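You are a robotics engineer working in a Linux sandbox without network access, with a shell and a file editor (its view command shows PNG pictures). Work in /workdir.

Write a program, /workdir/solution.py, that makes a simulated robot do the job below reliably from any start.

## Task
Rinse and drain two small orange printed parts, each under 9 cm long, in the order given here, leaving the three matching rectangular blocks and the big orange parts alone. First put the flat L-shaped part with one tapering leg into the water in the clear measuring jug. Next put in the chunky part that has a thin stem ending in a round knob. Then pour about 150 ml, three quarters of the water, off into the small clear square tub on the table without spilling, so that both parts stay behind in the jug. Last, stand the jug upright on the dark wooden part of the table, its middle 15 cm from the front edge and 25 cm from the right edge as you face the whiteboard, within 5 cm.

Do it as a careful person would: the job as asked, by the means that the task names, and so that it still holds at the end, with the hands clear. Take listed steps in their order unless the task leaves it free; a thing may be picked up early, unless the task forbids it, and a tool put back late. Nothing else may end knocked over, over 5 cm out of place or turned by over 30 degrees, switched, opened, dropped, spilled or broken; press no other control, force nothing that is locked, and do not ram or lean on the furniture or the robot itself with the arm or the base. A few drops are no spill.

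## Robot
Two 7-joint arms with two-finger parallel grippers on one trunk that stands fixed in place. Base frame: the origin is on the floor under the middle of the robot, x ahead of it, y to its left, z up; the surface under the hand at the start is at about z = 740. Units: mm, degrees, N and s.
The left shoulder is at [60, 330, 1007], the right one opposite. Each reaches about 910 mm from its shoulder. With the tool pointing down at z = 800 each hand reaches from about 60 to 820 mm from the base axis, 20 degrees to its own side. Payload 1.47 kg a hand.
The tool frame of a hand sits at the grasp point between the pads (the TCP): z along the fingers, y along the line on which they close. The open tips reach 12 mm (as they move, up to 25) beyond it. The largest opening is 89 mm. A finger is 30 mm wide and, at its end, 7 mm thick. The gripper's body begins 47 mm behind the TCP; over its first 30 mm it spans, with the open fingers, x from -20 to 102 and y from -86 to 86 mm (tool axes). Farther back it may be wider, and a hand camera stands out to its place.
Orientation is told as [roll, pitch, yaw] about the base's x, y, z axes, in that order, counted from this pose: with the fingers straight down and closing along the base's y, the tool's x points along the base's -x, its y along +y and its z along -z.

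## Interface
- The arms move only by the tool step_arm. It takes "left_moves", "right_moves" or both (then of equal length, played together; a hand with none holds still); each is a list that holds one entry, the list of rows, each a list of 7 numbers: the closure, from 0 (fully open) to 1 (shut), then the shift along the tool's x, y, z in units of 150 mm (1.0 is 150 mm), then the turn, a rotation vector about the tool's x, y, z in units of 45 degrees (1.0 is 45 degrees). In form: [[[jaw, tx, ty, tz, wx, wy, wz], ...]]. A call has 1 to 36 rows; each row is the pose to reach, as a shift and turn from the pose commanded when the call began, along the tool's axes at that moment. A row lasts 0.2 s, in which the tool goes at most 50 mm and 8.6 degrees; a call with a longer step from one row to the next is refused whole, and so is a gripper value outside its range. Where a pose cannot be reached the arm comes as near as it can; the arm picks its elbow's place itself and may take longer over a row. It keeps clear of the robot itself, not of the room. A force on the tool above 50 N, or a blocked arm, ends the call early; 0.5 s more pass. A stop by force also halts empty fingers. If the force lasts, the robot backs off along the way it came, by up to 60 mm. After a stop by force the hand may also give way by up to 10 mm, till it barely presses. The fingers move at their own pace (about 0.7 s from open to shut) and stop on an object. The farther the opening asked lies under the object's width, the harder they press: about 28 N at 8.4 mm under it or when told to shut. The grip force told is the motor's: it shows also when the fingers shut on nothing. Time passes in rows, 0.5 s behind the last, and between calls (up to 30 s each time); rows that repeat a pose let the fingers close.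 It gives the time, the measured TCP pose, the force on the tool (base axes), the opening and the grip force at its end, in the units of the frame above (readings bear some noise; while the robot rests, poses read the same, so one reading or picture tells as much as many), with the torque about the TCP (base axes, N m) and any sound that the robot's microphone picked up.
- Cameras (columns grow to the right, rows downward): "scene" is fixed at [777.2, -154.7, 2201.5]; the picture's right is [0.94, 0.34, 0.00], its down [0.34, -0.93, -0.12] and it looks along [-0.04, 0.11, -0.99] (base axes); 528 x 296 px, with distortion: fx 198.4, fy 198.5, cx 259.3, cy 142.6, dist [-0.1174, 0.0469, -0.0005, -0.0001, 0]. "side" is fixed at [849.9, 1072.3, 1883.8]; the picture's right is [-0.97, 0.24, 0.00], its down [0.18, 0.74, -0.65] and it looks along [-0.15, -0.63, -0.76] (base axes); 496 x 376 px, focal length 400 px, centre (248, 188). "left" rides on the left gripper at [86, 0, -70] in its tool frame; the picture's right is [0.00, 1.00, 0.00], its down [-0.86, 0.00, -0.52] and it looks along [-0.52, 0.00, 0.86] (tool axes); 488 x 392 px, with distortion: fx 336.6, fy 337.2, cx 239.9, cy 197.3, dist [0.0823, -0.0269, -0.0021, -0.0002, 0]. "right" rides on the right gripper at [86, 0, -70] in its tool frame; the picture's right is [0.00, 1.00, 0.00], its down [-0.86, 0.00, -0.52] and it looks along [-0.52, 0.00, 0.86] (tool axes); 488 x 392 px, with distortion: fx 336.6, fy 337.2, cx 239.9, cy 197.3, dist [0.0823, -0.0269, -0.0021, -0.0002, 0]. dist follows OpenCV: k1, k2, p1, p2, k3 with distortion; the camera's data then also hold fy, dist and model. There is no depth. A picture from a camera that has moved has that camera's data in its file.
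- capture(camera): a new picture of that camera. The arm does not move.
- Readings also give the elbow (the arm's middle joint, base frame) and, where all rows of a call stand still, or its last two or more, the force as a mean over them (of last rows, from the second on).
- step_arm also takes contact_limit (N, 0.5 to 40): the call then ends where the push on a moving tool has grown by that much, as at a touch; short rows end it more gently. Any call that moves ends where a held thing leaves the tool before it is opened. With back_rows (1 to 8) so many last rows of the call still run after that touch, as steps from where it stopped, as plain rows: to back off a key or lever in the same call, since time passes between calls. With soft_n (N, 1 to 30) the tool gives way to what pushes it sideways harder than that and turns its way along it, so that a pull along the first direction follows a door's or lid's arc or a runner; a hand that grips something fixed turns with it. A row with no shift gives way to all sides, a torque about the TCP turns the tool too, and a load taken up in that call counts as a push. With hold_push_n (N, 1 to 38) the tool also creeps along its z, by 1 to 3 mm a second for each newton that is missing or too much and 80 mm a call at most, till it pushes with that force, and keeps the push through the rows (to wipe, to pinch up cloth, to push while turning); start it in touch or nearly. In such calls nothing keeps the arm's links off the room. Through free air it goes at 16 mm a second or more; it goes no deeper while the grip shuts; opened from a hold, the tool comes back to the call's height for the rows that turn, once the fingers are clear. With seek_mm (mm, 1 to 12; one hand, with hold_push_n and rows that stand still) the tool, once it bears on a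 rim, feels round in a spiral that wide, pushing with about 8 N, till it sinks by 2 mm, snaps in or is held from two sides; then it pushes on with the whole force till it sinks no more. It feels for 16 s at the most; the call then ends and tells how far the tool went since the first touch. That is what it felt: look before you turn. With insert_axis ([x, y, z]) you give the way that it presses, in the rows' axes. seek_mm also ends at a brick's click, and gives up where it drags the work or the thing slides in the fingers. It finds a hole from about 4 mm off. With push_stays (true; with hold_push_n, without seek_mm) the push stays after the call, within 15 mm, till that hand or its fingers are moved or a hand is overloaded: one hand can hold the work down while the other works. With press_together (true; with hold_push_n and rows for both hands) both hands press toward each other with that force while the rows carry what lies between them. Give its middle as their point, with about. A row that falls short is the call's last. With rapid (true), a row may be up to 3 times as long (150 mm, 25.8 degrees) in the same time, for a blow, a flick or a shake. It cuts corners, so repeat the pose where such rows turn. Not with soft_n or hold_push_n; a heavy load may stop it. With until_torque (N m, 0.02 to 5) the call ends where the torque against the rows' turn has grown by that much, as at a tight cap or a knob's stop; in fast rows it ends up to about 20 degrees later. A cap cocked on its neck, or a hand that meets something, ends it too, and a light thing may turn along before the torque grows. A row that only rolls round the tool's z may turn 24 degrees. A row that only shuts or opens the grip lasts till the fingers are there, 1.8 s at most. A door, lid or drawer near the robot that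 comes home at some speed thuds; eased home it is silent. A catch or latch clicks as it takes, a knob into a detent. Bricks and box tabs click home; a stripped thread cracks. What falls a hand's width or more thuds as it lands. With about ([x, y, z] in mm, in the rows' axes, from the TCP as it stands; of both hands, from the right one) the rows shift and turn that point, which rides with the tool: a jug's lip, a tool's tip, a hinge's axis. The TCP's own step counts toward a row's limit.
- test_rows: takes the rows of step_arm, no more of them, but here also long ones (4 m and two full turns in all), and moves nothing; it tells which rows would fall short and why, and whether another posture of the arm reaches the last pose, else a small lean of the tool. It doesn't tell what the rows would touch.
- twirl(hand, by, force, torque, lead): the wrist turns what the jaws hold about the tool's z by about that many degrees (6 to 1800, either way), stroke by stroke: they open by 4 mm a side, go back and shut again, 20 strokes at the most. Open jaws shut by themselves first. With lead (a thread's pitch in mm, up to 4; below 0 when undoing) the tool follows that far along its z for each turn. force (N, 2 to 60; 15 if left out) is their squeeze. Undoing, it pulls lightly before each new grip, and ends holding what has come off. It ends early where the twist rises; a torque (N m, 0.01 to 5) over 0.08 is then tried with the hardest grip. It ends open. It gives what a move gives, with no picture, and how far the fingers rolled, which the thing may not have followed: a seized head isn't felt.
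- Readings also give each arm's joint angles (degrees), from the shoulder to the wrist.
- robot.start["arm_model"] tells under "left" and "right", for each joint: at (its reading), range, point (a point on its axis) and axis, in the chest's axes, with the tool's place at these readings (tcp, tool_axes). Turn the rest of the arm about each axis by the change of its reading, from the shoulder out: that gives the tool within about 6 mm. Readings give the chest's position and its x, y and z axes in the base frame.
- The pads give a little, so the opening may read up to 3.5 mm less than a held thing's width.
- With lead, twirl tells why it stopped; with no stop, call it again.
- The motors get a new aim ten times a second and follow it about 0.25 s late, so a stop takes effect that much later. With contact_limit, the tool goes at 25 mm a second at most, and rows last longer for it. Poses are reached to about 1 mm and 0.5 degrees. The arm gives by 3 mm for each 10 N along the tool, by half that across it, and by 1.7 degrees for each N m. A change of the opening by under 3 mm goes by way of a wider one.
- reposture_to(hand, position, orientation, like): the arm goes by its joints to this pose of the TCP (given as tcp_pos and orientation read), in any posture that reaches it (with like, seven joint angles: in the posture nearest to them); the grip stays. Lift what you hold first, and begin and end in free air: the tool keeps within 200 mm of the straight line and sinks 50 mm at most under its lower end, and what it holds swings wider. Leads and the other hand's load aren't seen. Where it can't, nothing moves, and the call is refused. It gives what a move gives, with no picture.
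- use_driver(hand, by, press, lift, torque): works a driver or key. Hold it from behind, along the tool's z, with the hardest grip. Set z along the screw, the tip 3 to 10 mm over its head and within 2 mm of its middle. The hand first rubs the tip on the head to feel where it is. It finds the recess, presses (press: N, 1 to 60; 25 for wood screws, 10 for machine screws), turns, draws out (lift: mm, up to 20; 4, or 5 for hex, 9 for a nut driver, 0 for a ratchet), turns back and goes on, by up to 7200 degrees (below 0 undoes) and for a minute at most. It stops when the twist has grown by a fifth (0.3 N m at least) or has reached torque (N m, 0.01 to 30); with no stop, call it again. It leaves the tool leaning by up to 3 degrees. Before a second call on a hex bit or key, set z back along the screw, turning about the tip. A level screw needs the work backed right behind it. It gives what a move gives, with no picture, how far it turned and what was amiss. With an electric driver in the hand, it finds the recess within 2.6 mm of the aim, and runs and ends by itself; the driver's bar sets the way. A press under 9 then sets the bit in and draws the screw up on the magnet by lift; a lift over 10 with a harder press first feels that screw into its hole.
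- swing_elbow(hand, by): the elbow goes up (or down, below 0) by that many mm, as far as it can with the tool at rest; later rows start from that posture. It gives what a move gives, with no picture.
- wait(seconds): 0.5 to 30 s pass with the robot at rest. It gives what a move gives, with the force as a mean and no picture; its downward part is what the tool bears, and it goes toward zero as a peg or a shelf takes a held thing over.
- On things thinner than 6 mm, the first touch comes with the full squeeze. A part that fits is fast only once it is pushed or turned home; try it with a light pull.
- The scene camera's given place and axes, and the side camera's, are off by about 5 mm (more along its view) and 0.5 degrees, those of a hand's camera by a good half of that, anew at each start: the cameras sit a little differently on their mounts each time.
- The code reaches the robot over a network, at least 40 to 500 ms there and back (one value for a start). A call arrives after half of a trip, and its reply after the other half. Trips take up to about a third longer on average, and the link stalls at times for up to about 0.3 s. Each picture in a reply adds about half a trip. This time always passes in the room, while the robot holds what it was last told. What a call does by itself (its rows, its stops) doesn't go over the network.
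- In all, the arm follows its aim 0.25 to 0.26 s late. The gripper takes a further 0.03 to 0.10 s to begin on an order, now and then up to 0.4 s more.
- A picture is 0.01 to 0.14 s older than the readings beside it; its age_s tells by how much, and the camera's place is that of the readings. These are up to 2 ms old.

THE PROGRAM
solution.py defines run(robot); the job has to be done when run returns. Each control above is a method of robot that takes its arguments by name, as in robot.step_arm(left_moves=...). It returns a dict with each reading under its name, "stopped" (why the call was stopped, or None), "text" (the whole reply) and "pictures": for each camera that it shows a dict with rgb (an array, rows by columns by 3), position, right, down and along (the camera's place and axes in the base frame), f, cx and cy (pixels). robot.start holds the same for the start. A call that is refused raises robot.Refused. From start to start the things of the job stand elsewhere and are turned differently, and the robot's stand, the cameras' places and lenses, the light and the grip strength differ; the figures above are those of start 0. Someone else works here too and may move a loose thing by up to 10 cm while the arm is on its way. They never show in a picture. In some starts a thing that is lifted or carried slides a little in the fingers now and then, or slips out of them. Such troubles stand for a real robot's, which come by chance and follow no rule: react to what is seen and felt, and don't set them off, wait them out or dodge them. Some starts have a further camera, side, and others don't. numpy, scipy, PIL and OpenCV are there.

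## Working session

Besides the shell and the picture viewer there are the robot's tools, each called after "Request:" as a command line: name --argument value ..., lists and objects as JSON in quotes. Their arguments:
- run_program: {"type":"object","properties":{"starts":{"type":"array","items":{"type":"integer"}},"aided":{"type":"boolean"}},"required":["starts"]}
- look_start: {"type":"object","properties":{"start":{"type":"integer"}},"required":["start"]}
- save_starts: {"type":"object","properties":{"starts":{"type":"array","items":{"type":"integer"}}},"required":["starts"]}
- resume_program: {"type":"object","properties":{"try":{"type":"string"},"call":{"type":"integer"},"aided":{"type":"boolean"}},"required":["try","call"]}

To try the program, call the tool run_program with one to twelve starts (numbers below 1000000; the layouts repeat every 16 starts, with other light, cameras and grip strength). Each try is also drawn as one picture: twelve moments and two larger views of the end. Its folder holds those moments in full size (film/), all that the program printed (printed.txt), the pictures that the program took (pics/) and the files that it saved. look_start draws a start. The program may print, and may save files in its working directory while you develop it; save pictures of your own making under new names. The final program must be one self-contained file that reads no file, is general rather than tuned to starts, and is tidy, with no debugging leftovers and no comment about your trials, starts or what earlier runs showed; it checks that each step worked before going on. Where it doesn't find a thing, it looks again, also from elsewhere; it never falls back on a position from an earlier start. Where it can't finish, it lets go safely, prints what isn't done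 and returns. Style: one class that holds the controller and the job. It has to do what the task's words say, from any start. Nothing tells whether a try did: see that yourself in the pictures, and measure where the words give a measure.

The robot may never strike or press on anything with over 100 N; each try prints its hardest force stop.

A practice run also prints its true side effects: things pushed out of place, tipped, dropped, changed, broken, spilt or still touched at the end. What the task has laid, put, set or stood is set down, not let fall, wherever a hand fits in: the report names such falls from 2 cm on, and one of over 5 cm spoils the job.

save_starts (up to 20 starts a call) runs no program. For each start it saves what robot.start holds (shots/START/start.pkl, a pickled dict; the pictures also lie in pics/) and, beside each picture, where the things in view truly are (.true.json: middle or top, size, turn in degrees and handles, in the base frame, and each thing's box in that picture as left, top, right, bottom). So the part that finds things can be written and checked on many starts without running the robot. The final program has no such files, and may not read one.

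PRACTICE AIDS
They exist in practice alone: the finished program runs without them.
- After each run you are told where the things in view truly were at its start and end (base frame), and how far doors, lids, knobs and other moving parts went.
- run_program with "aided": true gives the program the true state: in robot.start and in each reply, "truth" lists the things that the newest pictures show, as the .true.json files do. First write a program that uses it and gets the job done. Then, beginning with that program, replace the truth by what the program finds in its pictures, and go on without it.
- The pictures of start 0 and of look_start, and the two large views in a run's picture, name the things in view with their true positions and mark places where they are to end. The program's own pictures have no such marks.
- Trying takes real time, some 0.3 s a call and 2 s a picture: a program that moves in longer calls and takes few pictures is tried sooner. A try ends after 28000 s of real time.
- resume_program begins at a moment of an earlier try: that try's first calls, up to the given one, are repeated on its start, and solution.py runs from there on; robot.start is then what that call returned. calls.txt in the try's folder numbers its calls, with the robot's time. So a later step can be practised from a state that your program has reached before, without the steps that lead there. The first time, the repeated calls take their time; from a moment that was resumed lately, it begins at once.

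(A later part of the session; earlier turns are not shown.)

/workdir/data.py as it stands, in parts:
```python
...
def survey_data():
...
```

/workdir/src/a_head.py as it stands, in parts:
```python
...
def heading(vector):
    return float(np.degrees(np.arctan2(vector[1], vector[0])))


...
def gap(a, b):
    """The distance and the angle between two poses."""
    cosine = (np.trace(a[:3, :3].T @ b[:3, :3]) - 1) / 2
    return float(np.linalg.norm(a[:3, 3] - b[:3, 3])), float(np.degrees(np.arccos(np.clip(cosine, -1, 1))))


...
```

```bash
cd /workdir && cat src/c_motion.py src/d_moves.py src/f_pourplan.py src/z_dev.py; cat t4.py t8.py data.py p1.py
```

```text
class JugRinser:
    """The controller of both arms and the job that it does."""

    def __init__(self, robot):
        self.robot = robot
        self.readings = robot.start
        self.models = robot.start["arm_model"]
        self.chest = np.array(robot.start["chest position"], float)
        self.closure = {hand: 0.0 for hand in HANDS}
        self.jug = self.tub = self.goal = None

    # ------------------------------------------------------------------ readings

    def pose(self, hand):
        pose = shift(self.readings[hand + "_tcp_pos"])
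        angles = self.readings[hand + "_orientation"]
        pose[:3, :3] = Rotation.from_euler("xyz", angles, degrees=True).as_matrix() @ ZERO_ORIENTATION
        return pose

    def joints(self, hand):
        return np.array(self.readings[hand + "_joint angles"], float)

    def opening(self, hand):
        return self.readings[hand + "_gripper_width"]

    def weigh(self, hand, seconds):
        """The mean downward force on the tool."""
        self.readings = self.robot.wait(seconds=seconds)
        return -self.readings[hand + "_mean force"][2]

    def outward(self, hand, place):
        """The azimuth from the arm's shoulder to a place."""
        return heading(place[:2] - (self.chest + self.models[hand]["point"][0])[:2])

    # ------------------------------------------------------------------ kinematics

    def forward(self, hand, joints):
        """Tool places, tool axes, joint places and joint axes for rows of joint angles."""
        model, count = self.models[hand], len(joints)
        rotation, offset = np.tile(np.eye(3), (count, 1, 1)), np.tile(self.chest, (count, 1))
        places, axes = np.empty((count, 7, 3)), np.empty((count, 7, 3))
        for j in range(7):
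            axis, point = unit(model["axis"][j]), np.array(model["point"][j])
            places[:, j], axes[:, j] = rotation @ point + offset, rotation @ axis
            cross = np.cross(np.eye(3), axis)
            angle = np.radians(joints[:, j] - model["at"][j])[:, None, None]
            rotation = rotation @ (np.eye(3) + np.sin(angle) * cross + (1 - np.cos(angle)) * (cross @ cross))
            offset = places[:, j] - rotation @ point
        return rotation @ model["tcp"] + offset, rotation @ np.transpose(model["tool_axes"]), places, axes

    def solve(self, hand, poses, joints, rounds, centring=0.0):
        """Brings each row of joint angles to its pose. Gives the angles and their strain."""
        low, high = np.transpose(self.models[hand]["range"])
        for left in range(rounds, -1, -1):
            tcp, tool, places, axes = self.forward(hand, joints)
            twist = Rotation.from_matrix(poses[..., :3, :3] @ tool.transpose(0, 2, 1)).as_rotvec()
            error = np.hstack([(poses[..., :3, 3] - tcp) / 250, twist])
            if left == 0:
                break
            jacobian = np.concatenate([np.cross(axes, tcp[:, None] - places) / 250, axes], 2)
            inverse = jacobian @ np.linalg.inv(jacobian.transpose(0, 2, 1) @ jacobian + 2e-3 * np.eye(6))
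            pull = -centring * (left > 5) * ((2 * joints - low - high) / (high - low)) ** 3
            step = pull + np.einsum("nij,nj->ni", inverse, error - np.einsum("nij,ni->nj", jacobian, pull))
            step /= np.maximum(1, np.abs(step).max(1, keepdims=True) / 0.35)
            joints = np.clip(joints + np.degrees(step), low, high)
        missed = np.linalg.norm(error, axis=1) > 0.012
        return joints, self.strain(hand, joints, places) + 10.0 * missed

    def strain(self, hand, joints, places):
        """How near postures are to a limit or a collision: 0 is at ease, 1 is too near."""
        low, high = np.transpose(self.models[hand]["range"])
        elbow, wrist, flange = places[:, 3], places[:, 5], places[:, 6]
        links = np.stack([elbow, (elbow + wrist) / 2, wrist, flange], 1)
        others = self.forward(self.other(hand), self.joints(self.other(hand))[None])[2][0]
        terms = [(35 - np.minimum(joints - low, high - joints).min(1)) / 27,
                 (62 - joints[:, 3]) / 27, (joints[:, 3] - 138) / 24,
                 (35 - joints[:, 5]) / 75, (np.abs(joints[:, 2]) - 25) / 70,
                 (1100 - elbow[:, 2]) / 150, (TABLE_Z + 150 - wrist[:, 2]) / 55,
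                 (200 - np.linalg.norm(links[..., :2], axis=2).min(1)) / 70,
                 (200 - np.linalg.norm(links[:, :, None] - others[:2], axis=3).min((1, 2))) / 50]
        for thing, radius, height in ((self.tub, 55, TUB_HEIGHT), (self.jug, 70, JUG_HEIGHT)):
            if thing is not None:
                aside = np.linalg.norm(links[..., :2] - thing[:2, 3], axis=2) - radius
                above = links[..., 2] - TABLE_Z - height
                terms.append((95 - np.hypot(np.maximum(aside, 0), np.maximum(above, 0)).min(1)) / 30)
        terms = np.maximum(terms, 0)
        return np.linalg.norm(terms, ord=4, axis=0)

    def postures(self, hand, poses, tries=8):
        """Several postures for each pose, from spread guesses. Gives angles and strains by pose."""
        sense = np.sign(self.models[hand]["axis"][0][2])
        seeds = np.array([[0, 15, 0, 100, roll, 60, spin] for roll, spin in
                          ((0, 0), (0, 120), (0, -120), (60, -110), (-60, 110), (60, 60), (-60, -60), (0, 0))], float)
        seeds[-1] = self.joints(hand)
        joints = np.tile(seeds, (len(poses), 1, 1))
        for rows, pose in zip(joints, poses):
            rows[:-1, 0] = sense * self.outward(hand, pose[:3, 3] - 200 * pose[:3, 2])
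        joints, strain = self.solve(hand, np.repeat(poses, len(seeds), 0), joints.reshape(-1, 7), 30, centring=0.2)
        return joints.reshape(len(poses), -1, 7), strain.reshape(len(poses), -1)

    def track(self, hand, joints, paths):
        """Follows one path of poses from each posture. Gives the last angles and the worst strain."""
        worst = np.zeros(len(joints))
        for poses in np.swapaxes(paths, 0, 1):
            joints, strain = self.solve(hand, poses, joints, 5)
            worst = np.maximum(worst, strain)
        return joints, worst

    @staticmethod
    def other(hand):
        return HANDS[hand == "left"]

    # ------------------------------------------------------------------ moving

    def rows(self, hand, poses):
        """The rows of step_arm that lead through poses."""
        back = np.linalg.inv(self.pose(hand))
        steps = [back @ pose for pose in poses]
        return [[self.closure[hand], *(step[:3, 3] / 150).tolist(),
                 *(Rotation.from_matrix(step[:3, :3]).as_rotvec(degrees=True) / 45).tolist()] for step in steps]

    def step(self, hand, poses, **options):
        """One call of step_arm. Gives why it was stopped, or None."""
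        self.readings = self.robot.step_arm(**{hand + "_moves": [self.rows(hand, poses)]}, **options)
        return self.readings["stopped"]

    def move(self, hand, path, speed=220.0, spin=38.0, **options):
        """Goes through the poses of path, easing in and out. Gives why it was stopped, or None."""
        path = [self.pose(hand), *path]
        gaps = np.array([gap(a, b) for a, b in zip(path, path[1:])])
        times = np.r_[0, np.cumsum((gaps / [speed, spin]).max(1) + 1e-6)]
        calls = int(max(times[-1] / 6.4, gaps[:, 1].sum() / 170)) + 1
        count = int(np.ceil(times[-1] / calls / 0.2)) + 3
        pace = np.minimum(4, np.minimum(np.arange(1, count + 1), np.arange(count, 0, -1)))
        for call in range(calls):
            moments = (call + np.cumsum(pace) / pace.sum()) * times[-1] / calls
            places = np.minimum(np.interp(moments, times, np.arange(len(path))), len(path) - 1 - 1e-9)
            poses = [blend(path[int(at)], path[int(at) + 1], at % 1) for at in places]
            stopped = self.step(hand, poses, **options)
            distance, angle = gap(self.pose(hand), poses[-1])
            if stopped or distance > 12 or angle > 4:
                return stopped or "the arm fell short"
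        return None

    def set_opening(self, hand, width):
        self.closure[hand] = float(np.clip(1 - width / FULL_OPENING, 0, 1))
        self.step(hand, [self.pose(hand)])
        return self.opening(hand)

    def rise(self, hand):
        pose = self.pose(hand)
        if pose[2, 3] < TRAVEL_Z - 15:
            self.move(hand, [shift(UP * (TRAVEL_Z - pose[2, 3])) @ pose])

    def travel(self, hand, pose, joints=None):
        """Crosses the table to a pose, at travel height and into an easy posture. Tells whether it got there."""
        high = shift(UP * max(0.0, TRAVEL_Z - pose[2, 3])) @ pose
        self.rise(hand)
        if joints is None:
            options, strains = (a[0] for a in self.postures(hand, [pose]))
            joints = options[np.argmin(strains + np.abs(options - self.joints(hand)).max(1) / 1000)]
        line = [blend(self.pose(hand), high, share) for share in np.linspace(0, 1, 9)[1:]]
        if self.solve(hand, high, joints[None], 8)[1][0] > 5:
            return False
        end, strain = self.track(hand, self.joints(hand)[None], np.array([line + [pose]]))
        if strain[0] > 0.9 or np.abs(end[0] - joints).max() > 20:
            angles = Rotation.from_matrix(high[:3, :3] @ ZERO_ORIENTATION).as_euler("xyz", degrees=True)
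            like = self.solve(hand, high, joints[None], 8)[0][0]
            try:
                self.readings = self.robot.reposture_to(hand=hand, position=high[:3, 3].tolist(),
                                                        orientation=angles.tolist(), like=like.tolist())
            except self.robot.Refused:
                if strain[0] > 5:
                    return False
        path = [p for p in (high, pose) if max(gap(self.pose(hand), p)) > 2]
        return not path or self.move(hand, path) is None

    # ------------------------------------------------------------------ planning the pour

    def plan_pour(self):
        """Ways to hold the jug and pour, the easiest first, each good for the whole path."""
        plans = []
        yaw, lift = heading(self.jug[:3, 0]), lifting_path(self.jug)
        swings = np.arange(-260, 261, 20)
        carries = np.array([self.path_to_pour(lift[-1], swing) for swing in swings])
        for hand, lean in itertools.product(HANDS, (-25,)):
            grip = tool_pose(HANDLE_GRIP, 180, lean)
            approach = self.handle_approach(self.jug @ grip)
            joints, strains = (a[0] for a in self.postures(hand, approach[:1]))
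            order = np.argsort(strains)
            distinct = [i for n, i in enumerate(order) if strains[i] < 1
                        and all(np.abs(joints[i] - joints[k]).max() > 25 for k in order[:n])]
            for start in joints[distinct]:
                lifted, strain = self.track(hand, start[None], np.array([approach + [p @ grip for p in lift]]))
                poured, worst = self.track(hand, np.repeat(lifted, len(swings), 0), carries @ grip)
                worst = np.maximum(worst, strain)
                costs = worst + np.abs(swings) / 900
                for i in np.argsort(costs)[:3]:
                    if worst[i] < 1:
                        back = self.track(hand, poured[i][None], (carries[i, :-8:-1] @ grip)[None])[0][0]
                        rest = self.plan_standing(hand, grip, carries[i, -7], back)
                        plans.append(dict(hand=hand, grip=grip, joints=start, azimuth=yaw + swings[i],
                                          swing=swings[i], cost=costs[i] + max(0, rest[0] - worst[i]),
                                          lean=lean,worst=worst[i],rest=rest[0],rs=rest[1]))
        return sorted(plans, key=lambda plan: plan["cost"])

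    def path_to_pour(self, start, swing):
        azimuth = heading(start[:3, 0]) + swing
        tipping = [pouring_pose(self.tub, azimuth, tilt) for tilt in np.linspace(CARRY_TILT, MOST_TILT, 7)]
        return carrying_path(start, tipping[0], swing)[:-1] + tipping

    @staticmethod
    def handle_approach(grasp):
        """Tool poses from travel height to the handle."""
        behind = grasp @ shift([0, 0, -55])
        return [shift(UP * (TRAVEL_Z - behind[2, 3])) @ behind, behind, grasp]

    def plan_standing(self, hand, grip, start, joints):
        """The easiest turn on the way from start to the goal. Gives its cost, the turn and the path."""
        swings = np.arange(-160, 161, 20)
        paths, costs = [], np.abs(swings) / 900
        for i, swing in enumerate(swings):
            end = standing(*self.goal, heading(start[:3, 0]) + swing) @ shift([7, 0, 0])
            paths.append(carrying_path(start, shift(UP * 112) @ end, swing) + [end])
            handle = apply(end, HANDLE_GRIP)
            costs[i] += np.linalg.norm(handle[:2] - self.tub[:2, 3]) < 85
        tools = np.array([list(np.array(path) @ grip) + self.handle_approach(path[-1] @ grip)[1::-1] for path in paths])
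        kept, self.jug = self.jug, None
        costs += self.track(hand, np.tile(joints, (len(swings), 1)), tools)[1]
        self.jug = kept
        best = np.argmin(costs)
        return costs[best], swings[best], paths[best]


import pickle, time as _time
np.set_printoptions(precision=1, suppress=True, linewidth=170)
class Dev(JugRinser):
    def __init__(s, robot):
        super().__init__(robot); s.shots=[]; s.known={}; s.note(robot.start)
    def note(s, rep):
        for t in rep.get('truth') or []: s.known[t['name']]=t
    def T(s, name):
        s.note(s.readings); return next(t for n,t in s.known.items() if name in n)
    def true_jug(s):
        j=s.T('jug'); return standing(*j['centre'][:2], j['yaw']+180)@shift([15,0,0])
    def true_tub(s):
        t=s.T('tub'); return standing(*t['centre'][:2], t['yaw'])
    def record(s, cam, rep, tag):
        s.note(rep); pic=dict(rep['pictures'][cam])
        pic.update(tag=tag, cam=cam, truth=rep.get('truth'), readings={k:v for k,v in s.readings.items() if k not in('pictures','truth','text','arm_model')})
        s.shots.append(pic); s.dump(); return pic
    def snap(s, cam, tag=''):
        return s.record(cam, s.robot.capture(camera=cam), tag)
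    def dump(s): pickle.dump(s.shots, open('shots.pkl','wb'))
import pickle,json,time,sys
exec(open('src/a_head.py').read()+open('src/c_motion.py').read()+open('src/f_pourplan.py').read())
np.set_printoptions(precision=0,suppress=True,linewidth=170)
def setup(s):
    class R: start=pickle.load(open(f'shots/{s}/start.pkl','rb'))
    c=JugRinser(R); T={t['name']:t for t in json.load(open(f'shots/{s}/pics/000_scene.true.json'))['things']}
    j=T['measuring jug']; c.jug=standing(*j['centre'][:2],j['yaw']+180)@shift([15,0,0]); t=T['empty parts tub']; c.tub=standing(*t['centre'][:2],t['yaw'])
    w=T['work table']['top']; c.goal=np.array([w[0]-343,w[1]-360])
    c.readings['left_joint angles']=[-30,0,0,110,0,70,0]; c.readings['right_joint angles']=[-30,0,0,110,0,70,0]
    return c
def show(tag,c):
    t=time.time(); P=c.plan_pour()
    print(tag,len(P),'%.1fs'%(time.time()-t),*([P[0]['hand'],P[0]['lean'],P[0]['joints'],'az',round(wrap(P[0]['azimuth'])),'swing',P[0]['swing'],P[0]['rs'],'worst %.2f rest %.2f'%(P[0]['worst'],P[0]['rest'])] if P else []))
if __name__=='__main__':
  for s in range(16): show(s,setup(s))
  for s in(3,6):
    for yaw in range(0,360,30):
        c=setup(s); c.jug=standing(*c.jug[:2,3],yaw); show(f's{s} yaw{yaw}',c)
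import time
for f in('a_head','b_cam','b_models','b_see'): exec(open(f'src/{f}.py').read())
np.set_printoptions(precision=0,suppress=True,linewidth=170)
for P in PARTS:
  for n,r in enumerate(P['rests']):
    t=time.time(); G=pinches(apply(r,P['skin'])); print(P['name'],n,len(G),'%.1fs'%(time.time()-t),'best %.2f'%G[0][0])
    if n==0:
      for c,p,w,o in G[:26]: print('  %.2f'%c,p[:3,3],'az %.0f lean %.0f w %.1f o %.0f'%(heading(p[:3,0]),np.degrees(np.arccos(-p[2,2])),w,o))
import pickle,glob,json,time,sys
from mont import mont
exec(open('/workdir/src/a_head.py').read()); exec(open('/workdir/src/b_cam.py').read())
np.set_printoptions(precision=1,suppress=True,linewidth=170)
def survey_data():
    D={}
    for f in glob.glob('/workdir/runs/009_*/shots.pkl')+glob.glob('/workdir/runs/010_*/shots.pkl'):
        s=int(f.split('start')[1].split('/')[0]); S=pickle.load(open(f,'rb')); d={p['tag']:p for p in S}
        T={t['name']:t for t in S[0]['truth']}
        def P(n,dy=0): t=T[n]; return standing(*t['centre'][:2],t['yaw']+dy)
        d['true']=dict(jug=P('measuring jug',180)@shift([15,0,0]),tub=P('empty parts tub'),L=P('printed gripper finger'),T=P('printed pivot arm'),table=np.array(T['work table']['top']))
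        D[s]=d
    return dict(sorted(D.items()))
def rect(pic,pose,z,r,s,grid=10):
    xs=np.arange(-r,r,1/s); X,Y=np.meshgrid(xs,-xs); P=apply(pose,np.stack([X,Y,0*X+z],-1))
    uv=project(pic,P).astype(np.float32); im=cv2.remap(pic['rgb'][...,::-1].copy(),uv[...,0],uv[...,1],cv2.INTER_CUBIC)
    if grid:
      for x in range(-(r//grid)*grid,r,grid):
        for y in range(-(r//grid)*grid,r,grid): cv2.circle(im,(int((x+r)*s),int((r-y)*s)),2 if x==0 or y==0 else 1,(255,0,0),-1)
    return im
from data import *
exec(open('src/b_models.py').read()); exec(open('src/b_see.py').read())
def draw(pic,bodies,pose,im=None,col=(0,255,0)):
    im=pic['rgb'][...,::-1].copy() if im is None else im
    P,N=silhouette(pic,bodies,pose,5)
    for u in project(pic,P): cv2.circle(im,(int(round(u[0])),int(round(u[1]))),0,col,-1)
    return im
def err(p,t,m=360): 
    d=p[:2,3]-t[:2,3]; return '%5.1f %5.1f %4.0f'%(*d,(heading(p[:3,0])-heading(t[:3,0])+m/2)%m-m/2)
if __name__=='__main__':
  D=survey_data()
  for s,d in D.items():
    t=time.time(); c,p=find_corner(d['corner']); g=apply(p,[150,250,0]); T=d['true']
    line='%2d corner %.2f %s %.0f |'%(s,c,g[:2]-T['table'][:2]+[343,360],heading(p[:3,0]))
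    for v in('woodL','woodR'):
        a,p=find_vessel(d[v],JUG,(280,-400),(660,450)); line+=' %s J %.2f %s'%(v[-1],a,err(p,T['jug']))
        a,p=find_vessel(d[v],TUB,(280,-400),(660,450)); line+=' T %.2f %s |'%(a,err(p,T['tub'],90))
    print(line,'%.1fs'%(time.time()-t))
```

```bash
cd /workdir && cat ex7.py ex6.py ex5.py ex4.py ex3.py; cat base.py | head -70; ls runs/005_start0 runs/008_start0; nproc; free -g
```

```text
def run(robot):
    c=Dev(robot); rng=np.random.default_rng(int(robot.start['left_tcp_pos'][0]*10))
    for cam in ('scene',): c.record(cam, robot.start, 'scene')
    def view(h,e,t,a,tag):
        ok=c.travel(h,viewing_pose(np.array(e,float),t,a)); c.snap(h,tag); print(tag,ok,round(c.readings['time'],1),c.joints(h))
    def best(h,poses,tag,back):
        j,s=c.postures(h,poses); s=s+np.arange(len(poses))[:,None]*0.02
        i,k=np.unravel_index(np.argmin(s),s.shape)
        if s[i,k]>1: print(tag,'no pose'); return
        ok=c.travel(h,poses[i]@shift([0,0,-back]),j[i,k]); c.snap(h,tag); print(tag,i,ok,round(c.readings['time'],1),c.joints(h))
    def above(h,p,z,tag):
        o=c.outward(h,p); d=turn('z',o)[:3,0]; t=np.r_[p[:2]+rng.normal(0,12,2),800]
        far=np.linalg.norm(p[:2]-[60,330 if h=='left' else -330])
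        view(h,t+UP*(z-800)+d*(40 if far<560 else -40),t,o,tag)
    view('left',[520,340,1230],[690,330,740],0,'Lsurvey')
    view('right',[470,-500,1280],[350,-500,740],0,'corner')
    t=c.T('gripper finger'); P=standing(*t['centre'][:2],t['yaw'])
    best('left',[P@tool_pose([-6.6,8.8,28],-28+f,l) for l in (0,20,40) for f in (0,180)],'preL',100)
    view('left',[520,170,1340],[420,150,740],0,'woodL')
    above('left',c.true_tub()[:3,3],1100,'tubtop')
    c.set_opening('left',24); J=c.true_jug()[:3,3]
    best('left',[tool_pose([*J[:2],960],c.outward('left',J),l) for l in (0,15,30)],'overjug',0)
    c.set_opening('left',89)
    view('left',[430,560,1230],[430,300,740],20,'parkL')
    view('right',[540,-180,1230],[730,-130,740],0,'Rsurvey')
    t=c.T('pivot arm'); P=standing(*t['centre'][:2],t['yaw'])
    best('right',[P@tool_pose([0,-10,28],f,l) for l in (0,20,40) for f in (90,270,0,180)],'preT',100)
    view('right',[520,-130,1340],[420,-110,740],0,'woodR')
    above('right',c.true_jug()[:3,3],1140,'jugtop')
    c.set_opening('right',70)
    best('right',[c.true_jug()@tool_pose(HANDLE_GRIP,180,l) for l in ((-25,-15,0) if rng.random()<0.6 else (0,-15,-25))],'prehandle',70)
    c.set_opening('right',89)
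    view('right',[430,-560,1230],[430,-300,740],-20,'parkR')
def run(robot):
    b=Dev(robot); h='right'; b.snap('scene'); first=True
    b.travel('left',viewing_pose(np.array([480,330,1150.]),np.array([480,-60,820.]),-60))
    for lean,gx,gz in((0,-70,133),(0,-80,133),(15,-74,133),(15,-83,133),(15,-75,126),(25,-77,133),(25,-86,133),(25,-78,126)):
        J=b.true_jug(); G=J@tool_pose([gx,0,gz],180,-lean)
        if first: b.travel(h,G@shift([0,0,-70])); first=False; b.snap(h,'pre')
        b.set_opening(h,70); b.move(h,[G@shift([0,0,-30]),G],speed=60,spin=20)
        if lean==15 and gx==-74: b.snap(h,'open')
        w=b.set_opening(h,0); f0=b.readings[h+'_force']; d=(np.linalg.inv(J)@b.true_jug())[:2,3]
        b.move(h,[shift(UP*30)@G],speed=30); W=b.weigh(h,1); t=b.T('jug')
        if gz==133 and gx>-79: b.snap(h,f'lifted {lean}')
        b.move(h,[G],speed=30); ms=[]
        for a in(3,6):
            b.move(h,[J@tool_pose([gx,0,gz],180,a-lean)],spin=8); ms.append(round(float(np.array(b.readings[h+'_moment'])@J[:3,1]),2))
        b.set_opening(h,60); b.move(h,[G@shift([0,0,-30])])
        print(lean,gx,gz,'w',w,f0,'pushed',d,'tilt',t['tilt'],t['foot_top_z'],'reverse',ms,b.readings['time'])
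def run(robot):
    b=B2(robot); h='right'; b.snap('scene')
    def F(h,sec=1):
        r=b.upd(robot.wait(seconds=sec)); return r[h+'_mean force'],r[h+'_moment']
    first=True
    for lean in(30,45,60,75):
      for gx,gz in((-97,108),(-97,122),(-90,128),(-84,140),(-104,120),(-100,92),(-100,72),(-92,100)):
        if gz<90 and lean<50 or gx>-88 and lean>50: continue
        T=b.truth('jug'); jaz=T['yaw']+180; J=np.array(T['centre'],float)+Rz(jaz)@[15,0,0]; J[2]=740
        p=J+Rz(jaz)@[gx,0,gz]; R=tool(jaz,lean)
        if first: b.go(h,p-R[:,2]*60+[0,0,60],R); first=False
        b.move(h,p-R[:,2]*30,R,jaw=0.4,step=15,turn=3); b.move(h,p,R,step=8); b.move(h,p,R); rep=b.grip(h,1); w=rep[h+'_gripper_width']; gf=rep[h+'_gripper_force']; f0=rep[h+'_force']
        b.move(h,p+[0,0,30],R,step=4); F(h,2); t=b.truth('jug'); b.move(h,p,R,step=4); b.grip(h,0.5); b.grip(h,1)
        ms=[]
        for a in(2,4,6,8):
            b.move(h,p,tool(jaz,lean-a),turn=1); m=np.mean([F(h,0.5)[1] for _ in range(2)],0); ms.append(round(float(m@(Rz(jaz)@[0,1,0])),2))
        b.grip(h,0.4)
        print(lean,gx,gz,'w',w,gf,f0,'tilt',t['tilt'],t['foot_top_z'],'slip torque',ms)
def run(robot):
    b=B2(robot)
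    b.snap('scene'); T={n:b.truth(n) for n in('jug','tub')}
    J=np.array(T['jug']['centre'],float); jaz=T['jug']['yaw']+180
    J=J+Rz(jaz)@[15,0,0]; J[2]=740
    tub=np.array(T['tub']['centre'],float)
    def F(h,sec=4):
        r=b.upd(robot.wait(seconds=sec)); return r[h+'_mean force'],r[h+'_moment']
    def az_of(h,p):
        d=p-b.arms[h].shoulder; return np.degrees(np.arctan2(d[1],d[0]))
    h='right'; lean=45
    G=tool(0,lean); gp=np.array([-97,0,108.])
    def tp(lip,az,tilt):
        Rj=Rz(az)@Ry(tilt); return np.array(lip)+Rj@(gp-[69,0,140]),Rj@G
    lip0=J+Rz(jaz)@[69,0,140]
    p,R=tp(lip0,jaz,0)
    b.go(h,p-R[:,2]*70+[0,0,60],R); b.snap(h,'pre'); b.move(h,p-R[:,2]*70,R); print('empty',F(h,10))
    b.move(h,p,R,step=15); b.snap(h,'at handle'); rep=b.grip(h,1); print(rep[h+'_gripper_width'],rep[h+'_gripper_force'],rep[h+'_force'],rep[h+'_moment']); b.snap(h,'gripped')
    b.move(h,p+[0,0,20],R,step=4); b.snap(h,'lifted'); print('lifted',F(h,10),b.truth('jug'))
    b.move(h,p+[0,0,110],R,step=15)
    paz=100; u=Rz(paz)@[1,0,0]
    lip=tub-8*u; lip[2]=990
    b.move(h,*tp(lip,paz,0),step=15,turn=3); b.snap(h,'over tub'); print('over',F(h,10),b.truth('jug'))
    def zl(t): return np.interp(t,[0,30,45,55,72],[990,945,895,868,852])
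    t=0
    b.go('left',*b.cam_pose(tub+[0,0,90],300,tool(-20,75)))
    rep=robot.test_rows(right_moves=[b.rows(h,[tp([lip[0],lip[1],zl(x)],paz,x) for x in(20,40,60,80,100,130)])]); print(rep)
    for t2 in(30,45,50,53,56,58,60,62,64,66,68,70,71,72):
        ts=np.linspace(t,t2,int(np.ceil((t2-t)/(2 if t2<=45 else 0.4)))+1)[1:]
        rep=b.follow(h,[tp([lip[0],lip[1],zl(x)],paz,x) for x in ts]); t=t2
        if t in(56,62,66,70,72): b.snap(h,f'tilt {t}'); b.snap('left',f'tilt {t}')
        f1=F(h,3); f2=F(h,6); print('tilt',t,f1,f2,np.round(np.degrees(np.arccos(-b.pose(h)[1][2,2])),1),b.truth('jug').get('tilt'),b.last[h+'_gripper_width'],b.last[h+'_joint angles'],[l for l in rep['text'].split('\n') if 'sound' in l or 'hear' in l])
    
    b.follow(h,[tp([lip[0],lip[1],zl(x)],paz,x) for x in np.linspace(t,0,30)[1:]]); print('back',F(h,10)); b.snap(h,'back'); b.snap('left','back')
    goal=np.array([T['jug']['centre'][0]*0+420,-170,740.]); faz=90
    lipg=goal+Rz(faz)@[69,0,140]
    b.move(h,*tp(lipg+[0,0,110],faz,0),step=20,turn=4); b.move(h,*tp(lipg+[0,0,20],faz,0),step=15)
    rep=b.move(h,*tp(lipg-[0,0,10],faz,0),step=3,contact_limit=5); print(rep['stopped'],b.pose(h)[0],F(h))
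    b.grip(h,0); p,R=b.pose(h); b.move(h,p-R[:,2]*80,R); b.move(h,p-R[:,2]*80+[0,0,150],R); b.snap(h,'end'); b.snap('left','end')
    b.dump()
def run(robot):
    b=B2(robot)
    T={n:b.truth(n) for n in('jug','tub','finger','pivot')}
    J=np.array(T['jug']['centre'],float); jaz=T['jug']['yaw']+180
    J=J+Rz(jaz)@[15,0,0]; J[2]=740
    tub=np.array(T['tub']['centre'],float)
    def F(h,sec=4):
        r=b.upd(robot.wait(seconds=sec)); return r[h+'_mean force'],r[h+'_moment']
    def az_of(h,p):
        d=p-b.arms[h].shoulder; return np.degrees(np.arctan2(d[1],d[0]))
    for h,n,g,ang,mid in(('left','finger',[-6.6,8.8],-28,[0,-2]),('right','pivot',[0,-23],90,[0,0])):
        c=np.array(T[n]['centre'],float); Rp=Rz(T[n]['yaw']); p=c+Rp@[*g,0]; p[2]=768
        az=T[n]['yaw']+ang; a0=az_of(h,p); az=a0+(az-a0+90)%180-90
        R=tool(az)
        b.go(h,p+[0,0,150],R); print('empty',F(h))
        b.move(h,p+[0,0,25],R,jaw=0.25); b.snap(h,n+' above')
        rep=b.move(h,p,R,step=10); rep=b.grip(h,1); print(rep['text'] if h=='left' else '',rep[h+'_gripper_width'],rep[h+'_force'])
        b.move(h,p+[0,0,200],R,step=25); b.snap(h,n+' held'); print('held',F(h),b.last[h+'_gripper_width'])
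        off=R.T@(Rp@[*(np.array(mid)-g),0]); R=tool(az_of(h,J)); q=J-R@off; q[2]=970
        b.move(h,q,R); b.snap(h,'over jug'); q[2]=842
        rep=b.move(h,q,R,step=20,contact_limit=4); b.snap(h,'in jug'); print(rep['stopped'],b.pose(h)[0])
        rep=b.grip(h,1-(b.last[h+'_gripper_width']+14)/89); print(rep['text'][-300:])
        q[2]=1000; b.move(h,q,R); b.snap(h,'after'); print(b.truth(n))
        b.move(h,[330,480 if h=='left' else -300,1100],tool(0),jaw=0)
    h='right'; lean=65
    G=tool(0,lean); gp=np.array([-97,0,108.])
    def tp(lip,az,tilt):
        Rj=Rz(az)@Ry(tilt); return np.array(lip)+Rj@(gp-[69,0,140]),Rj@G
    lip0=J+Rz(jaz)@[69,0,140]
    p,R=tp(lip0,jaz,0)
    b.go(h,p-R[:,2]*70+[0,0,60],R); b.snap(h,'pre'); b.move(h,p-R[:,2]*70,R); print('empty',F(h,10))
    b.move(h,p,R,step=15); b.snap(h,'at handle'); rep=b.grip(h,1); print(rep[h+'_gripper_width'],rep[h+'_gripper_force'],rep[h+'_force'],rep[h+'_moment']); b.snap(h,'gripped')
    b.move(h,p+[0,0,20],R,step=4); b.snap(h,'lifted'); print('lifted',F(h,10),b.truth('jug'))
    b.move(h,p+[0,0,110],R,step=15)
    paz=az_of(h,tub); u=Rz(paz)@[1,0,0]
    lip=tub-8*u; lip[2]=990
    b.move(h,*tp(lip,paz,0),step=15,turn=3); b.snap(h,'over tub'); print('over',F(h,10),b.truth('jug'))
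    def zl(t): return np.interp(t,[0,30,45,55,72],[990,945,895,868,852])
    t=0
    b.go('left',*b.cam_pose(tub+[0,0,60],330,tool(-50,70)))
    for t2 in(30,45,50,53,56,58,60,62,64,66,68,70,71,72):
        ts=np.linspace(t,t2,int(np.ceil((t2-t)/(2 if t2<=45 else 0.4)))+1)[1:]
        rep=b.follow(h,[tp([lip[0],lip[1],zl(x)],paz,x) for x in ts]); t=t2
        if t in(56,62,66,70): b.snap(h,f'tilt {t}'); b.snap('left',f'tilt {t}')
        f1=F(h,3); f2=F(h,6); print('tilt',t,f1,f2,b.truth('jug').get('tilt'),b.last[h+'_gripper_width'],b.last[h+'_joint angles'],[l for l in rep['text'].split('\n') if 'sound' in l or 'hear' in l])
    print(b.last['truth'])
    b.follow(h,[tp([lip[0],lip[1],zl(x)],paz,x) for x in np.linspace(t,0,30)[1:]]); print('back',F(h,10)); b.snap(h,'back'); b.snap('left','back')
    goal=np.array([T['jug']['centre'][0]*0+420,-170,740.]); faz=70
    lipg=goal+Rz(faz)@[69,0,140]
    b.move(h,*tp(lipg+[0,0,110],faz,0),step=20,turn=4); b.move(h,*tp(lipg+[0,0,20],faz,0),step=15)
    rep=b.move(h,*tp(lipg-[0,0,10],faz,0),step=3,contact_limit=5); print(rep['stopped'],b.pose(h)[0],F(h))
    b.grip(h,0); p,R=b.pose(h); b.move(h,p-R[:,2]*80,R); b.move(h,p-R[:,2]*80+[0,0,150],R); b.snap(h,'end'); b.snap('left','end')
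    b.dump()
import numpy as np, cv2, pickle
from scipy.spatial.transform import Rotation as Rot
R0=np.diag([-1.,1.,-1.])
def unit(v):
    v=np.asarray(v,float); return v/np.linalg.norm(v)
def ori2R(o): return Rot.from_euler('xyz',o,degrees=True).as_matrix()@R0
def R2ori(R): return Rot.from_matrix(R@R0).as_euler('xyz',degrees=True)
def Rz(a): return Rot.from_euler('z',a,degrees=True).as_matrix()
def Ry(a): return Rot.from_euler('y',a,degrees=True).as_matrix()
def Rx(a): return Rot.from_euler('x',a,degrees=True).as_matrix()
CAM_P=np.array([86.,0,-70]); CAM_TILT=31.2
class Base:
    def __init__(s,robot):
        s.r=robot; s.last=robot.start; s.jaw={'left':0.,'right':0.}; s.shots=[]
    def pose(s,h): return np.array(s.last[h+'_tcp_pos'],float),ori2R(s.last[h+'_orientation'])
    def upd(s,rep):
        if 'left_tcp_pos' in rep: s.last=rep
        elif rep.get('truth'): s.last['truth']=rep['truth']
        return rep
    def rows(s,h,poses,jaw=None):
        p0,Ra=s.pose(h)
        if jaw is not None: s.jaw[h]=jaw
        return [[float(s.jaw[h]),*map(float,Ra.T@(p-p0)/150),*map(float,Rot.from_matrix(Ra.T@R).as_rotvec(degrees=True)/45)] for p,R in poses]
    def line(s,a,b,step=40,turn=7):
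        (p0,Ra),(p1,Rb)=a,b
        w=Rot.from_matrix(Ra.T@Rb).as_rotvec(degrees=True)
        n=int(max(1,np.ceil(np.linalg.norm(p1-p0)/step),np.ceil(np.linalg.norm(w)/turn)))
        return [(p0+(p1-p0)*k/n,Ra@Rot.from_rotvec(w*k/n,degrees=True).as_matrix()) for k in range(1,n+1)]
    def follow(s,h,poses,jaw=None,**kw):
        for i in range(0,len(poses),36):
            rep=s.upd(s.r.step_arm(**{h+'_moves':[s.rows(h,poses[i:i+36],jaw)]},**kw))
            if rep['stopped']: print('STOP',rep['stopped']); break
        return rep
    def move(s,h,p,R=None,jaw=None,step=40,turn=7,**kw):
        cur=s.pose(h); R=cur[1] if R is None else R; p=np.array(p,float)
        rep=s.follow(h,s.line(cur,(p,R),step,turn),jaw,**kw)
        q,Q=s.pose(h); e=np.linalg.norm(q-p); a=np.degrees(Rot.from_matrix(Q.T@R).magnitude())
        if e>3 or a>2: print('short',h,np.round(p),np.round(e,1),np.round(a,1),s.last[h+'_joint angles'])
        return rep
    def grip(s,h,jaw):
        return s.follow(h,[s.pose(h)],jaw)
    def view_pose(s,target,dist,az,el):
        """camera looks at target along azimuth az, el degrees below the horizon"""
        R=Rz(az)@Ry(-(90-el-CAM_TILT))@R0
        along=Rz(az)@np.array([np.cos(np.radians(el)),0,-np.sin(np.radians(el))])
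        return np.array(target,float)-dist*along-R@CAM_P,R
    def snap(s,cam,tag=''):
        rep=s.upd(s.r.capture(camera=cam))
        pic=dict(rep['pictures'][cam]); pic['tag']=tag; pic['truth']=rep.get('truth'); pic['cam']=cam
        s.shots.append(pic); return pic
    def dump(s): pickle.dump(s.shots,open('shots.pkl','wb'))
    def truth(s,name):
        t=s.last.get('truth') or []
        if isinstance(t,dict): t=t['things']
        for x in list(t)+list(s.r.start['truth'] or []):
            if name in x['name']: return x
runs/005_start0:
calls.txt
film
film.png
pics
printed.txt
solution.py

runs/008_start0:
calls.txt
film
film.png
pics
printed.txt
shots.pkl
solution.py
2
               total        used        free      shared  buff/cache   available
Mem:               3           0           3           0           0           3
Swap:              0           0           0
```

View /workdir/start0/pics/000_scene.png

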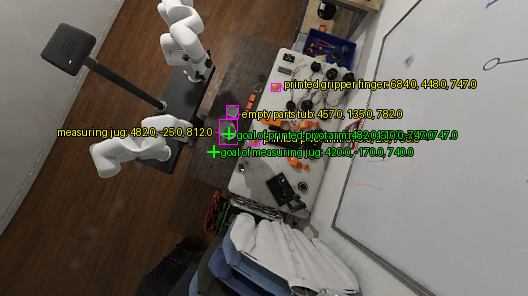

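View /workdir/start0/pics/000_side.png

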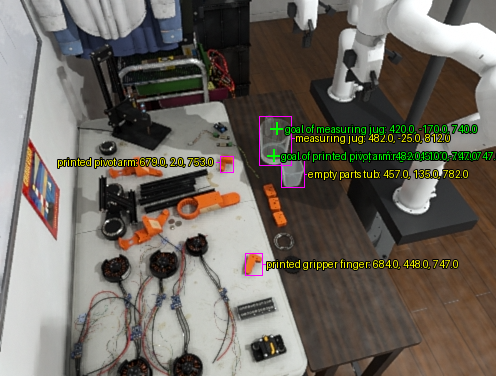

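```bash
cd /workdir && cat show.py mont.py && python3 show.py runs/010_start0 4 0.85 1 2 3 4 5 6 8 9 10 11 12 13
```

```text
import sys,pickle,cv2
from mont import mont
S=pickle.load(open(sys.argv[1]+'/shots.pkl','rb'))
cols=int(sys.argv[2]); sc=float(sys.argv[3]); idx=[int(i) for i in sys.argv[4:]] or range(len(S))
mont([S[i]['rgb'][...,::-1].copy() for i in idx],'v/s.png',cols,sc,[f"{i} {S[i].get('tag','')}" for i in idx])
import sys,cv2,numpy as np
def mont(files,out,cols,scale=1.0,labels=None):
    ims=[cv2.imread(f) if isinstance(f,str) else f for f in files]
    ims=[cv2.resize(i,None,fx=scale,fy=scale,interpolation=cv2.INTER_CUBIC if scale>1 else cv2.INTER_AREA) for i in ims]
    h=max(i.shape[0] for i in ims);w=max(i.shape[1] for i in ims)
    rows=(len(ims)+cols-1)//cols
    M=np.zeros((rows*h,cols*w,3),np.uint8)
    for k,i in enumerate(ims):
        r,c=divmod(k,cols)
        M[r*h:r*h+i.shape[0],c*w:c*w+i.shape[1]]=i
        lab=labels[k] if labels else str(k)
        cv2.putText(M,lab,(c*w+3,r*h+14),0,0.5,(0,255,255),1)
    cv2.imwrite(out,M)
if __name__=='__main__':
    mont(sys.argv[4:],sys.argv[1],int(sys.argv[2]),float(sys.argv[3]),[f.split('/')[-1][:-4] if 'shots' not in f else f.split('/')[1] for f in sys.argv[4:]])
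```

View /workdir/v/s.png

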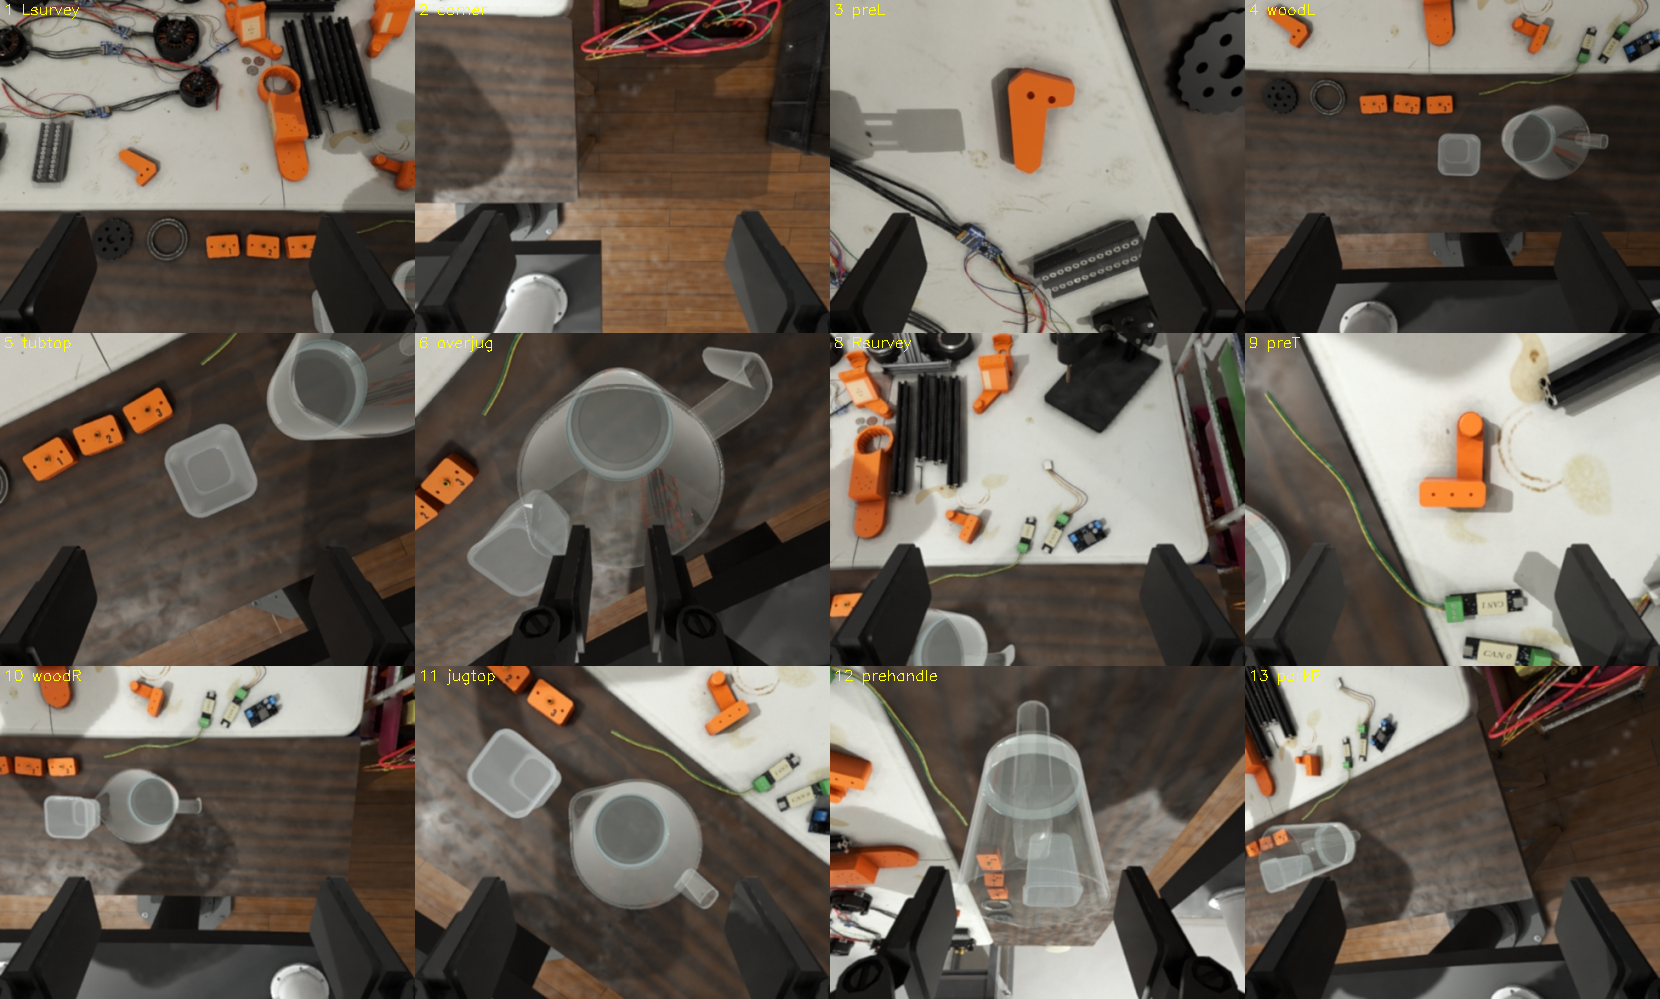

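```bash
cd /workdir && cat > t9.py <<'E'
from data import *
D=survey_data()
for s,d in D.items():
    T=d['true']; f=lambda p:'(%4.0f %4.0f %4.0f)'%(*p[:2,3],heading(p[:3,0]))
    print('%2d'%s,'jug',f(T['jug']),'tub',f(T['tub']),'L',f(T['L']),'T',f(T['T']),'goal',T['table'][:2]-[343,360],'d(jug,tub) %.0f'%gap(T['jug'],T['tub'])[0], 'tub-goal %.0f'%np.linalg.norm(T['tub'][:2,3]-T['table'][:2]+[343,360]))
print(D[0]['scene']['truth'])
E
python3 t9.py; cat runs/005_start0/printed.txt | head -60
```

```text
 0 jug ( 482  -10   90) tub ( 457  135   -2) L ( 684  448  -92) T ( 679    2  -21) goal [ 420. -170.] d(jug,tub) 147 tub-goal 307
 1 jug ( 432  -10   90) tub ( 383  285 -147) L ( 669  512 -177) T ( 762  -38   78) goal [ 370. -170.] d(jug,tub) 299 tub-goal 455
 2 jug ( 482 -110   90) tub ( 423  162 -146) L ( 672  304 -131) T ( 770 -200 -118) goal [ 420. -270.] d(jug,tub) 278 tub-goal 432
 3 jug ( 532 -110   90) tub ( 487  163  -13) L ( 761  242  118) T ( 745  -25 -159) goal [ 470. -270.] d(jug,tub) 277 tub-goal 433
 4 jug ( 473 -132  -45) tub ( 415   41   -6) L ( 666  213   -8) T ( 694 -127 -103) goal [ 420. -270.] d(jug,tub) 182 tub-goal 311
 5 jug ( 482 -110   90) tub ( 467  218   82) L ( 699  187  -64) T ( 762 -188  162) goal [ 420. -270.] d(jug,tub) 328 tub-goal 490
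 6 jug ( 432 -210   90) tub ( 393   84 -141) L ( 674  323   -8) T ( 832 -274   11) goal [ 369. -370.] d(jug,tub) 297 tub-goal 455
 7 jug ( 483  -10   90) tub ( 453  117  -75) L ( 744  389  132) T ( 695   46  -23) goal [ 419. -170.] d(jug,tub) 130 tub-goal 289
 8 jug ( 429 -131  -52) tub ( 396   66  -51) L ( 608  322    4) T ( 849 -128  -90) goal [ 370. -270.] d(jug,tub) 200 tub-goal 337
 9 jug ( 482  -60   90) tub ( 448  229  -80) L ( 715  346 -152) T ( 690  -33 -141) goal [ 420. -220.] d(jug,tub) 291 tub-goal 450
10 jug ( 482 -110   90) tub ( 421  183 -121) L ( 754  336  -80) T ( 786 -158 -105) goal [ 420. -270.] d(jug,tub) 299 tub-goal 453
11 jug ( 483  -10   90) tub ( 444  191  -16) L ( 626  292  179) T ( 813  -64  -29) goal [ 419. -170.] d(jug,tub) 205 tub-goal 362
12 jug ( 432  -60   90) tub ( 404   84  169) L ( 647  353  132) T ( 789  -96  154) goal [ 370. -220.] d(jug,tub) 147 tub-goal 306
13 jug ( 412  -11 -113) tub ( 370  160  179) L ( 629  372    6) T ( 658   18   23) goal [ 370. -170.] d(jug,tub) 176 tub-goal 330
14 jug ( 418 -133 -118) tub ( 398  228  -49) L ( 663  214  150) T ( 632 -116   12) goal [ 370. -270.] d(jug,tub) 362 tub-goal 499
15 jug ( 533  -60   90) tub ( 464   86  137) L ( 747  271   29) T ( 826 -111   98) goal [ 469. -220.] d(jug,tub) 161 tub-goal 306
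[{'name': 'printed gripper finger', 'centre': [684.0, 448.0, 747.0], 'size': [68.0, 64.0, 15.0], 'yaw': -92.0, 'tilt': 0, 'foot_top_z': [740.0, 755.0]}, {'name': 'measuring jug', 'centre': [482.0, -25.0, 812.0], 'size': [173.0, 120.0, 145.0], 'yaw': -90.0, 'tilt': 0, 'foot_top_z': [740.0, 885.0], 'handles': [[482.0, -105.0, 820.0]]}, {'name': 'printed pivot arm', 'centre': [679.0, 2.0, 753.0], 'size': [46.0, 65.0, 26.0], 'yaw': -21.0, 'tilt': 0, 'foot_top_z': [740.0, 766.0]}, {'name': 'empty parts tub', 'centre': [457.0, 135.0, 782.0], 'size': [70.0, 70.0, 85.0], 'yaw': -2.0, 'tilt': 0, 'foot_top_z': [740.0, 825.0]}, {'name': 'work table', 'top': [763.0, 190.0, 740.0], 'size': [1180.0, 935.0], 'yaw': -90.0}]
go left [693. 454. 918.] [-7. 38. -6. 72.  4. 70. 47.] [-6.6 38.  -6.9 71.6  4.6 70.9 46.3] dt 4.5 None [-0.2  0.3 -0.2]
empty ([-0.03, -0.11, 0.03], [0.0, 0.02, -0.02])
time: 13.8
left_tcp_pos: [693.1, 452.9, 767.6]
left_orientation: [-0.1, -0.1, -120.2]
left_force: [-0.3, 0.3, 0.6]
left_mean force: [-0.02, -0.1, 0.21]
left_moment: [0.01, -0.03, -0.05]
left_gripper_width: 24.3
left_gripper_force: 27.9
left_joint angles: [-6.4, 47.9, -6.2, 80.4, 5.9, 52.1, 45.6]
left_elbow: [309.0, 365.4, 1166.0]
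right_tcp_pos: [366.9, -136.2, 1169.6]
right_orientation: [0.0, 0.0, 0.0]
right_force: [-0.7, 0.5, 0.2]
right_mean force: [-0.13, -0.04, 0.06]
right_moment: [0.0, -0.01, 0.02]
right_gripper_width: 88.9
right_gripper_force: 0.1
right_joint angles: [60.7, -20.6, -21.2, 102.2, -7.4, 97.0, -140.1]
right_elbow: [48.6, -388.1, 1299.4]
left joints allow a turn about the tool's z of: [250.0, -150.0]
chest position: [-0.0, 0.0, 1007.1]
chest axes: [[1.0, 0.0, 0.0], [0.0, 1.0, 0.0], [0.0, 0.0, 1.0]] 24.3 [-0.3, 0.3, 0.6]
held ([-0.01, 0.01, -0.24], [-0.01, 0.01, 0.0]) 24.3
STOP stopped in row 7 (left hand): the force on the tool changed by as much as was asked; the commanded pose now lies on the row's line, as far along as the tool got
short left [486. -22. 842.] 9.0 0.4 [23.0, 24.0, 18.5, 106.7, -9.4, 50.6, 6.8]
stopped in row 7 (left hand): the force on the tool changed by as much as was asked; the commanded pose now lies on the row's line, as far along as the tool got [485.4 -22.  850.9]
h: 88.9
right_gripper_force: 0.1
right_joint angles: [60.7, -20.6, -21.2, 102.2, -7.4, 97.0, -140.1]
right_elbow: [48.6, -388.1, 1299.4]
left joints allow a turn about the tool's z of: [210.0, -180.0]
chest position: [-0.0, 0.0, 1007.1]
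chest axes: [[1.0, 0.0, 0.0], [0.0, 1.0, 0.0], [0.0, 0.0, 1.0]]
{'name': 'printed gripper finger', 'centre': [478.0, -17.0, 768.0], 'size': [68.0, 64.0, 15.0], 'yaw': 172.0, 'tilt': 1, 'foot_top_z': [760.0, 776.0]}
short left [ 330.  480. 1100.] 4.3 0.2 [-6.0, -33.7, -15.7, 123.6, -8.6, 89.0, -19.1]
go right [671. -19. 918.] [ 29.  50.  -4.  51.   3.  79. -43.] [ 29.   49.9  -4.2  51.5   3.   78.7 -43.1] dt 2.9 None [-0.2 -0.5  0. ]
empty ([0.02, 0.01, 0.05], [-0.01, -0.02, -0.02])
 46.0 [0.2, -0.1, -0.1]
held ([-0.02, -0.11, -0.22], [0.0, -0.02, -0.02]) 46.0
short right [464. -24. 970.] 3.4 0.3 [40.2, 7.0, -2.8, 108.0, 0.5, 65.0, 0.2]
STOP stopped in row 7 (right hand): the force on the tool changed by as much as was asked; the commanded pose now lies on the row's line, as far along as the tool got
short right [464. -24. 842.] 13.1 0.3 [42.0, 14.9, -5.2, 117.9, 1.9, 47.0, -1.3]
stopped in row 7 (right hand): the force on the tool changed by as much as was asked; the commanded pose now lies on the row's line, as far along as the tool got [465.  -24.6 855. ]
idth: 57.6
right_gripper_force: 0.1
right_joint angles: [42.0, 14.5, -5.2, 117.7, 1.9, 47.4, -1.3]
right_elbow: [158.0, -250.1, 1276.9]
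right joints allow a turn about the tool's z of: [210.0, -180.0]
chest position: [-0.0, 0.0, 1007.1]
chest axes: [[1.0, 0.0, 0.0], [0.0, 1.0, 0.0], [0.0, 0.0, 1.0]]
short right [ 464.  -24. 1000.] 3.4 0.4 [41.3, 5.7, -4.4, 105.1, 0.7, 69.4, -0.8]
{'name': 'printed pivot arm', 'centre': [469.0, -20.0, 779.0], 'size': [46.0, 65.0, 26.0], 'yaw': -78.0, 'tilt': 22, 'foot_top_z': [753.0, 806.0]}
short right [ 330. -300. 1100.] 3.4 0.2 [26.7, -40.5, -12.6, 128.3, -8.0, 91.6, 17.0]
go right [ 482. -170.  938.] [ -16.    6.   10.  132.   68.   75. -136.] [ -15.     6.2    8.9  131.5   67.6   75.  -136. ] dt 4.1 None [ 0.2 -0.3 -0.4]
empty ([0.08, 0.07, 0.05], [0.03, 0.0, 0.02])
21.5 27.4 [0.2, 0.3, 0.8] [0.01, 0.05, -0.01]
lifted ([-0.05, 0.05, -3.92], [-0.32, 0.03, 0.03]) {'name': 'measuring jug', 'centre': [480.0, -31.0, 830.0], 'size': [173.0, 120.0, 145.0], 'yaw': -89.0, 'tilt': 1, 'foot_top_z': [756.0, 904.0], 'handles': [[482.0, -112.0, 838.0]]}
over ([-0.14, -0.02, -3.91], [-0.27, 0.19, -0.01]) {'name': 'measuring jug', 'centre': [392.0, 62.0, 919.0], 'size': [173.0, 120.0, 145.0], 'yaw': -130.0, 'tilt': 2, 'foot_top_z': [843.0, 995.0], 'handles': [[341.0, 0.0, 929.0]]}
```

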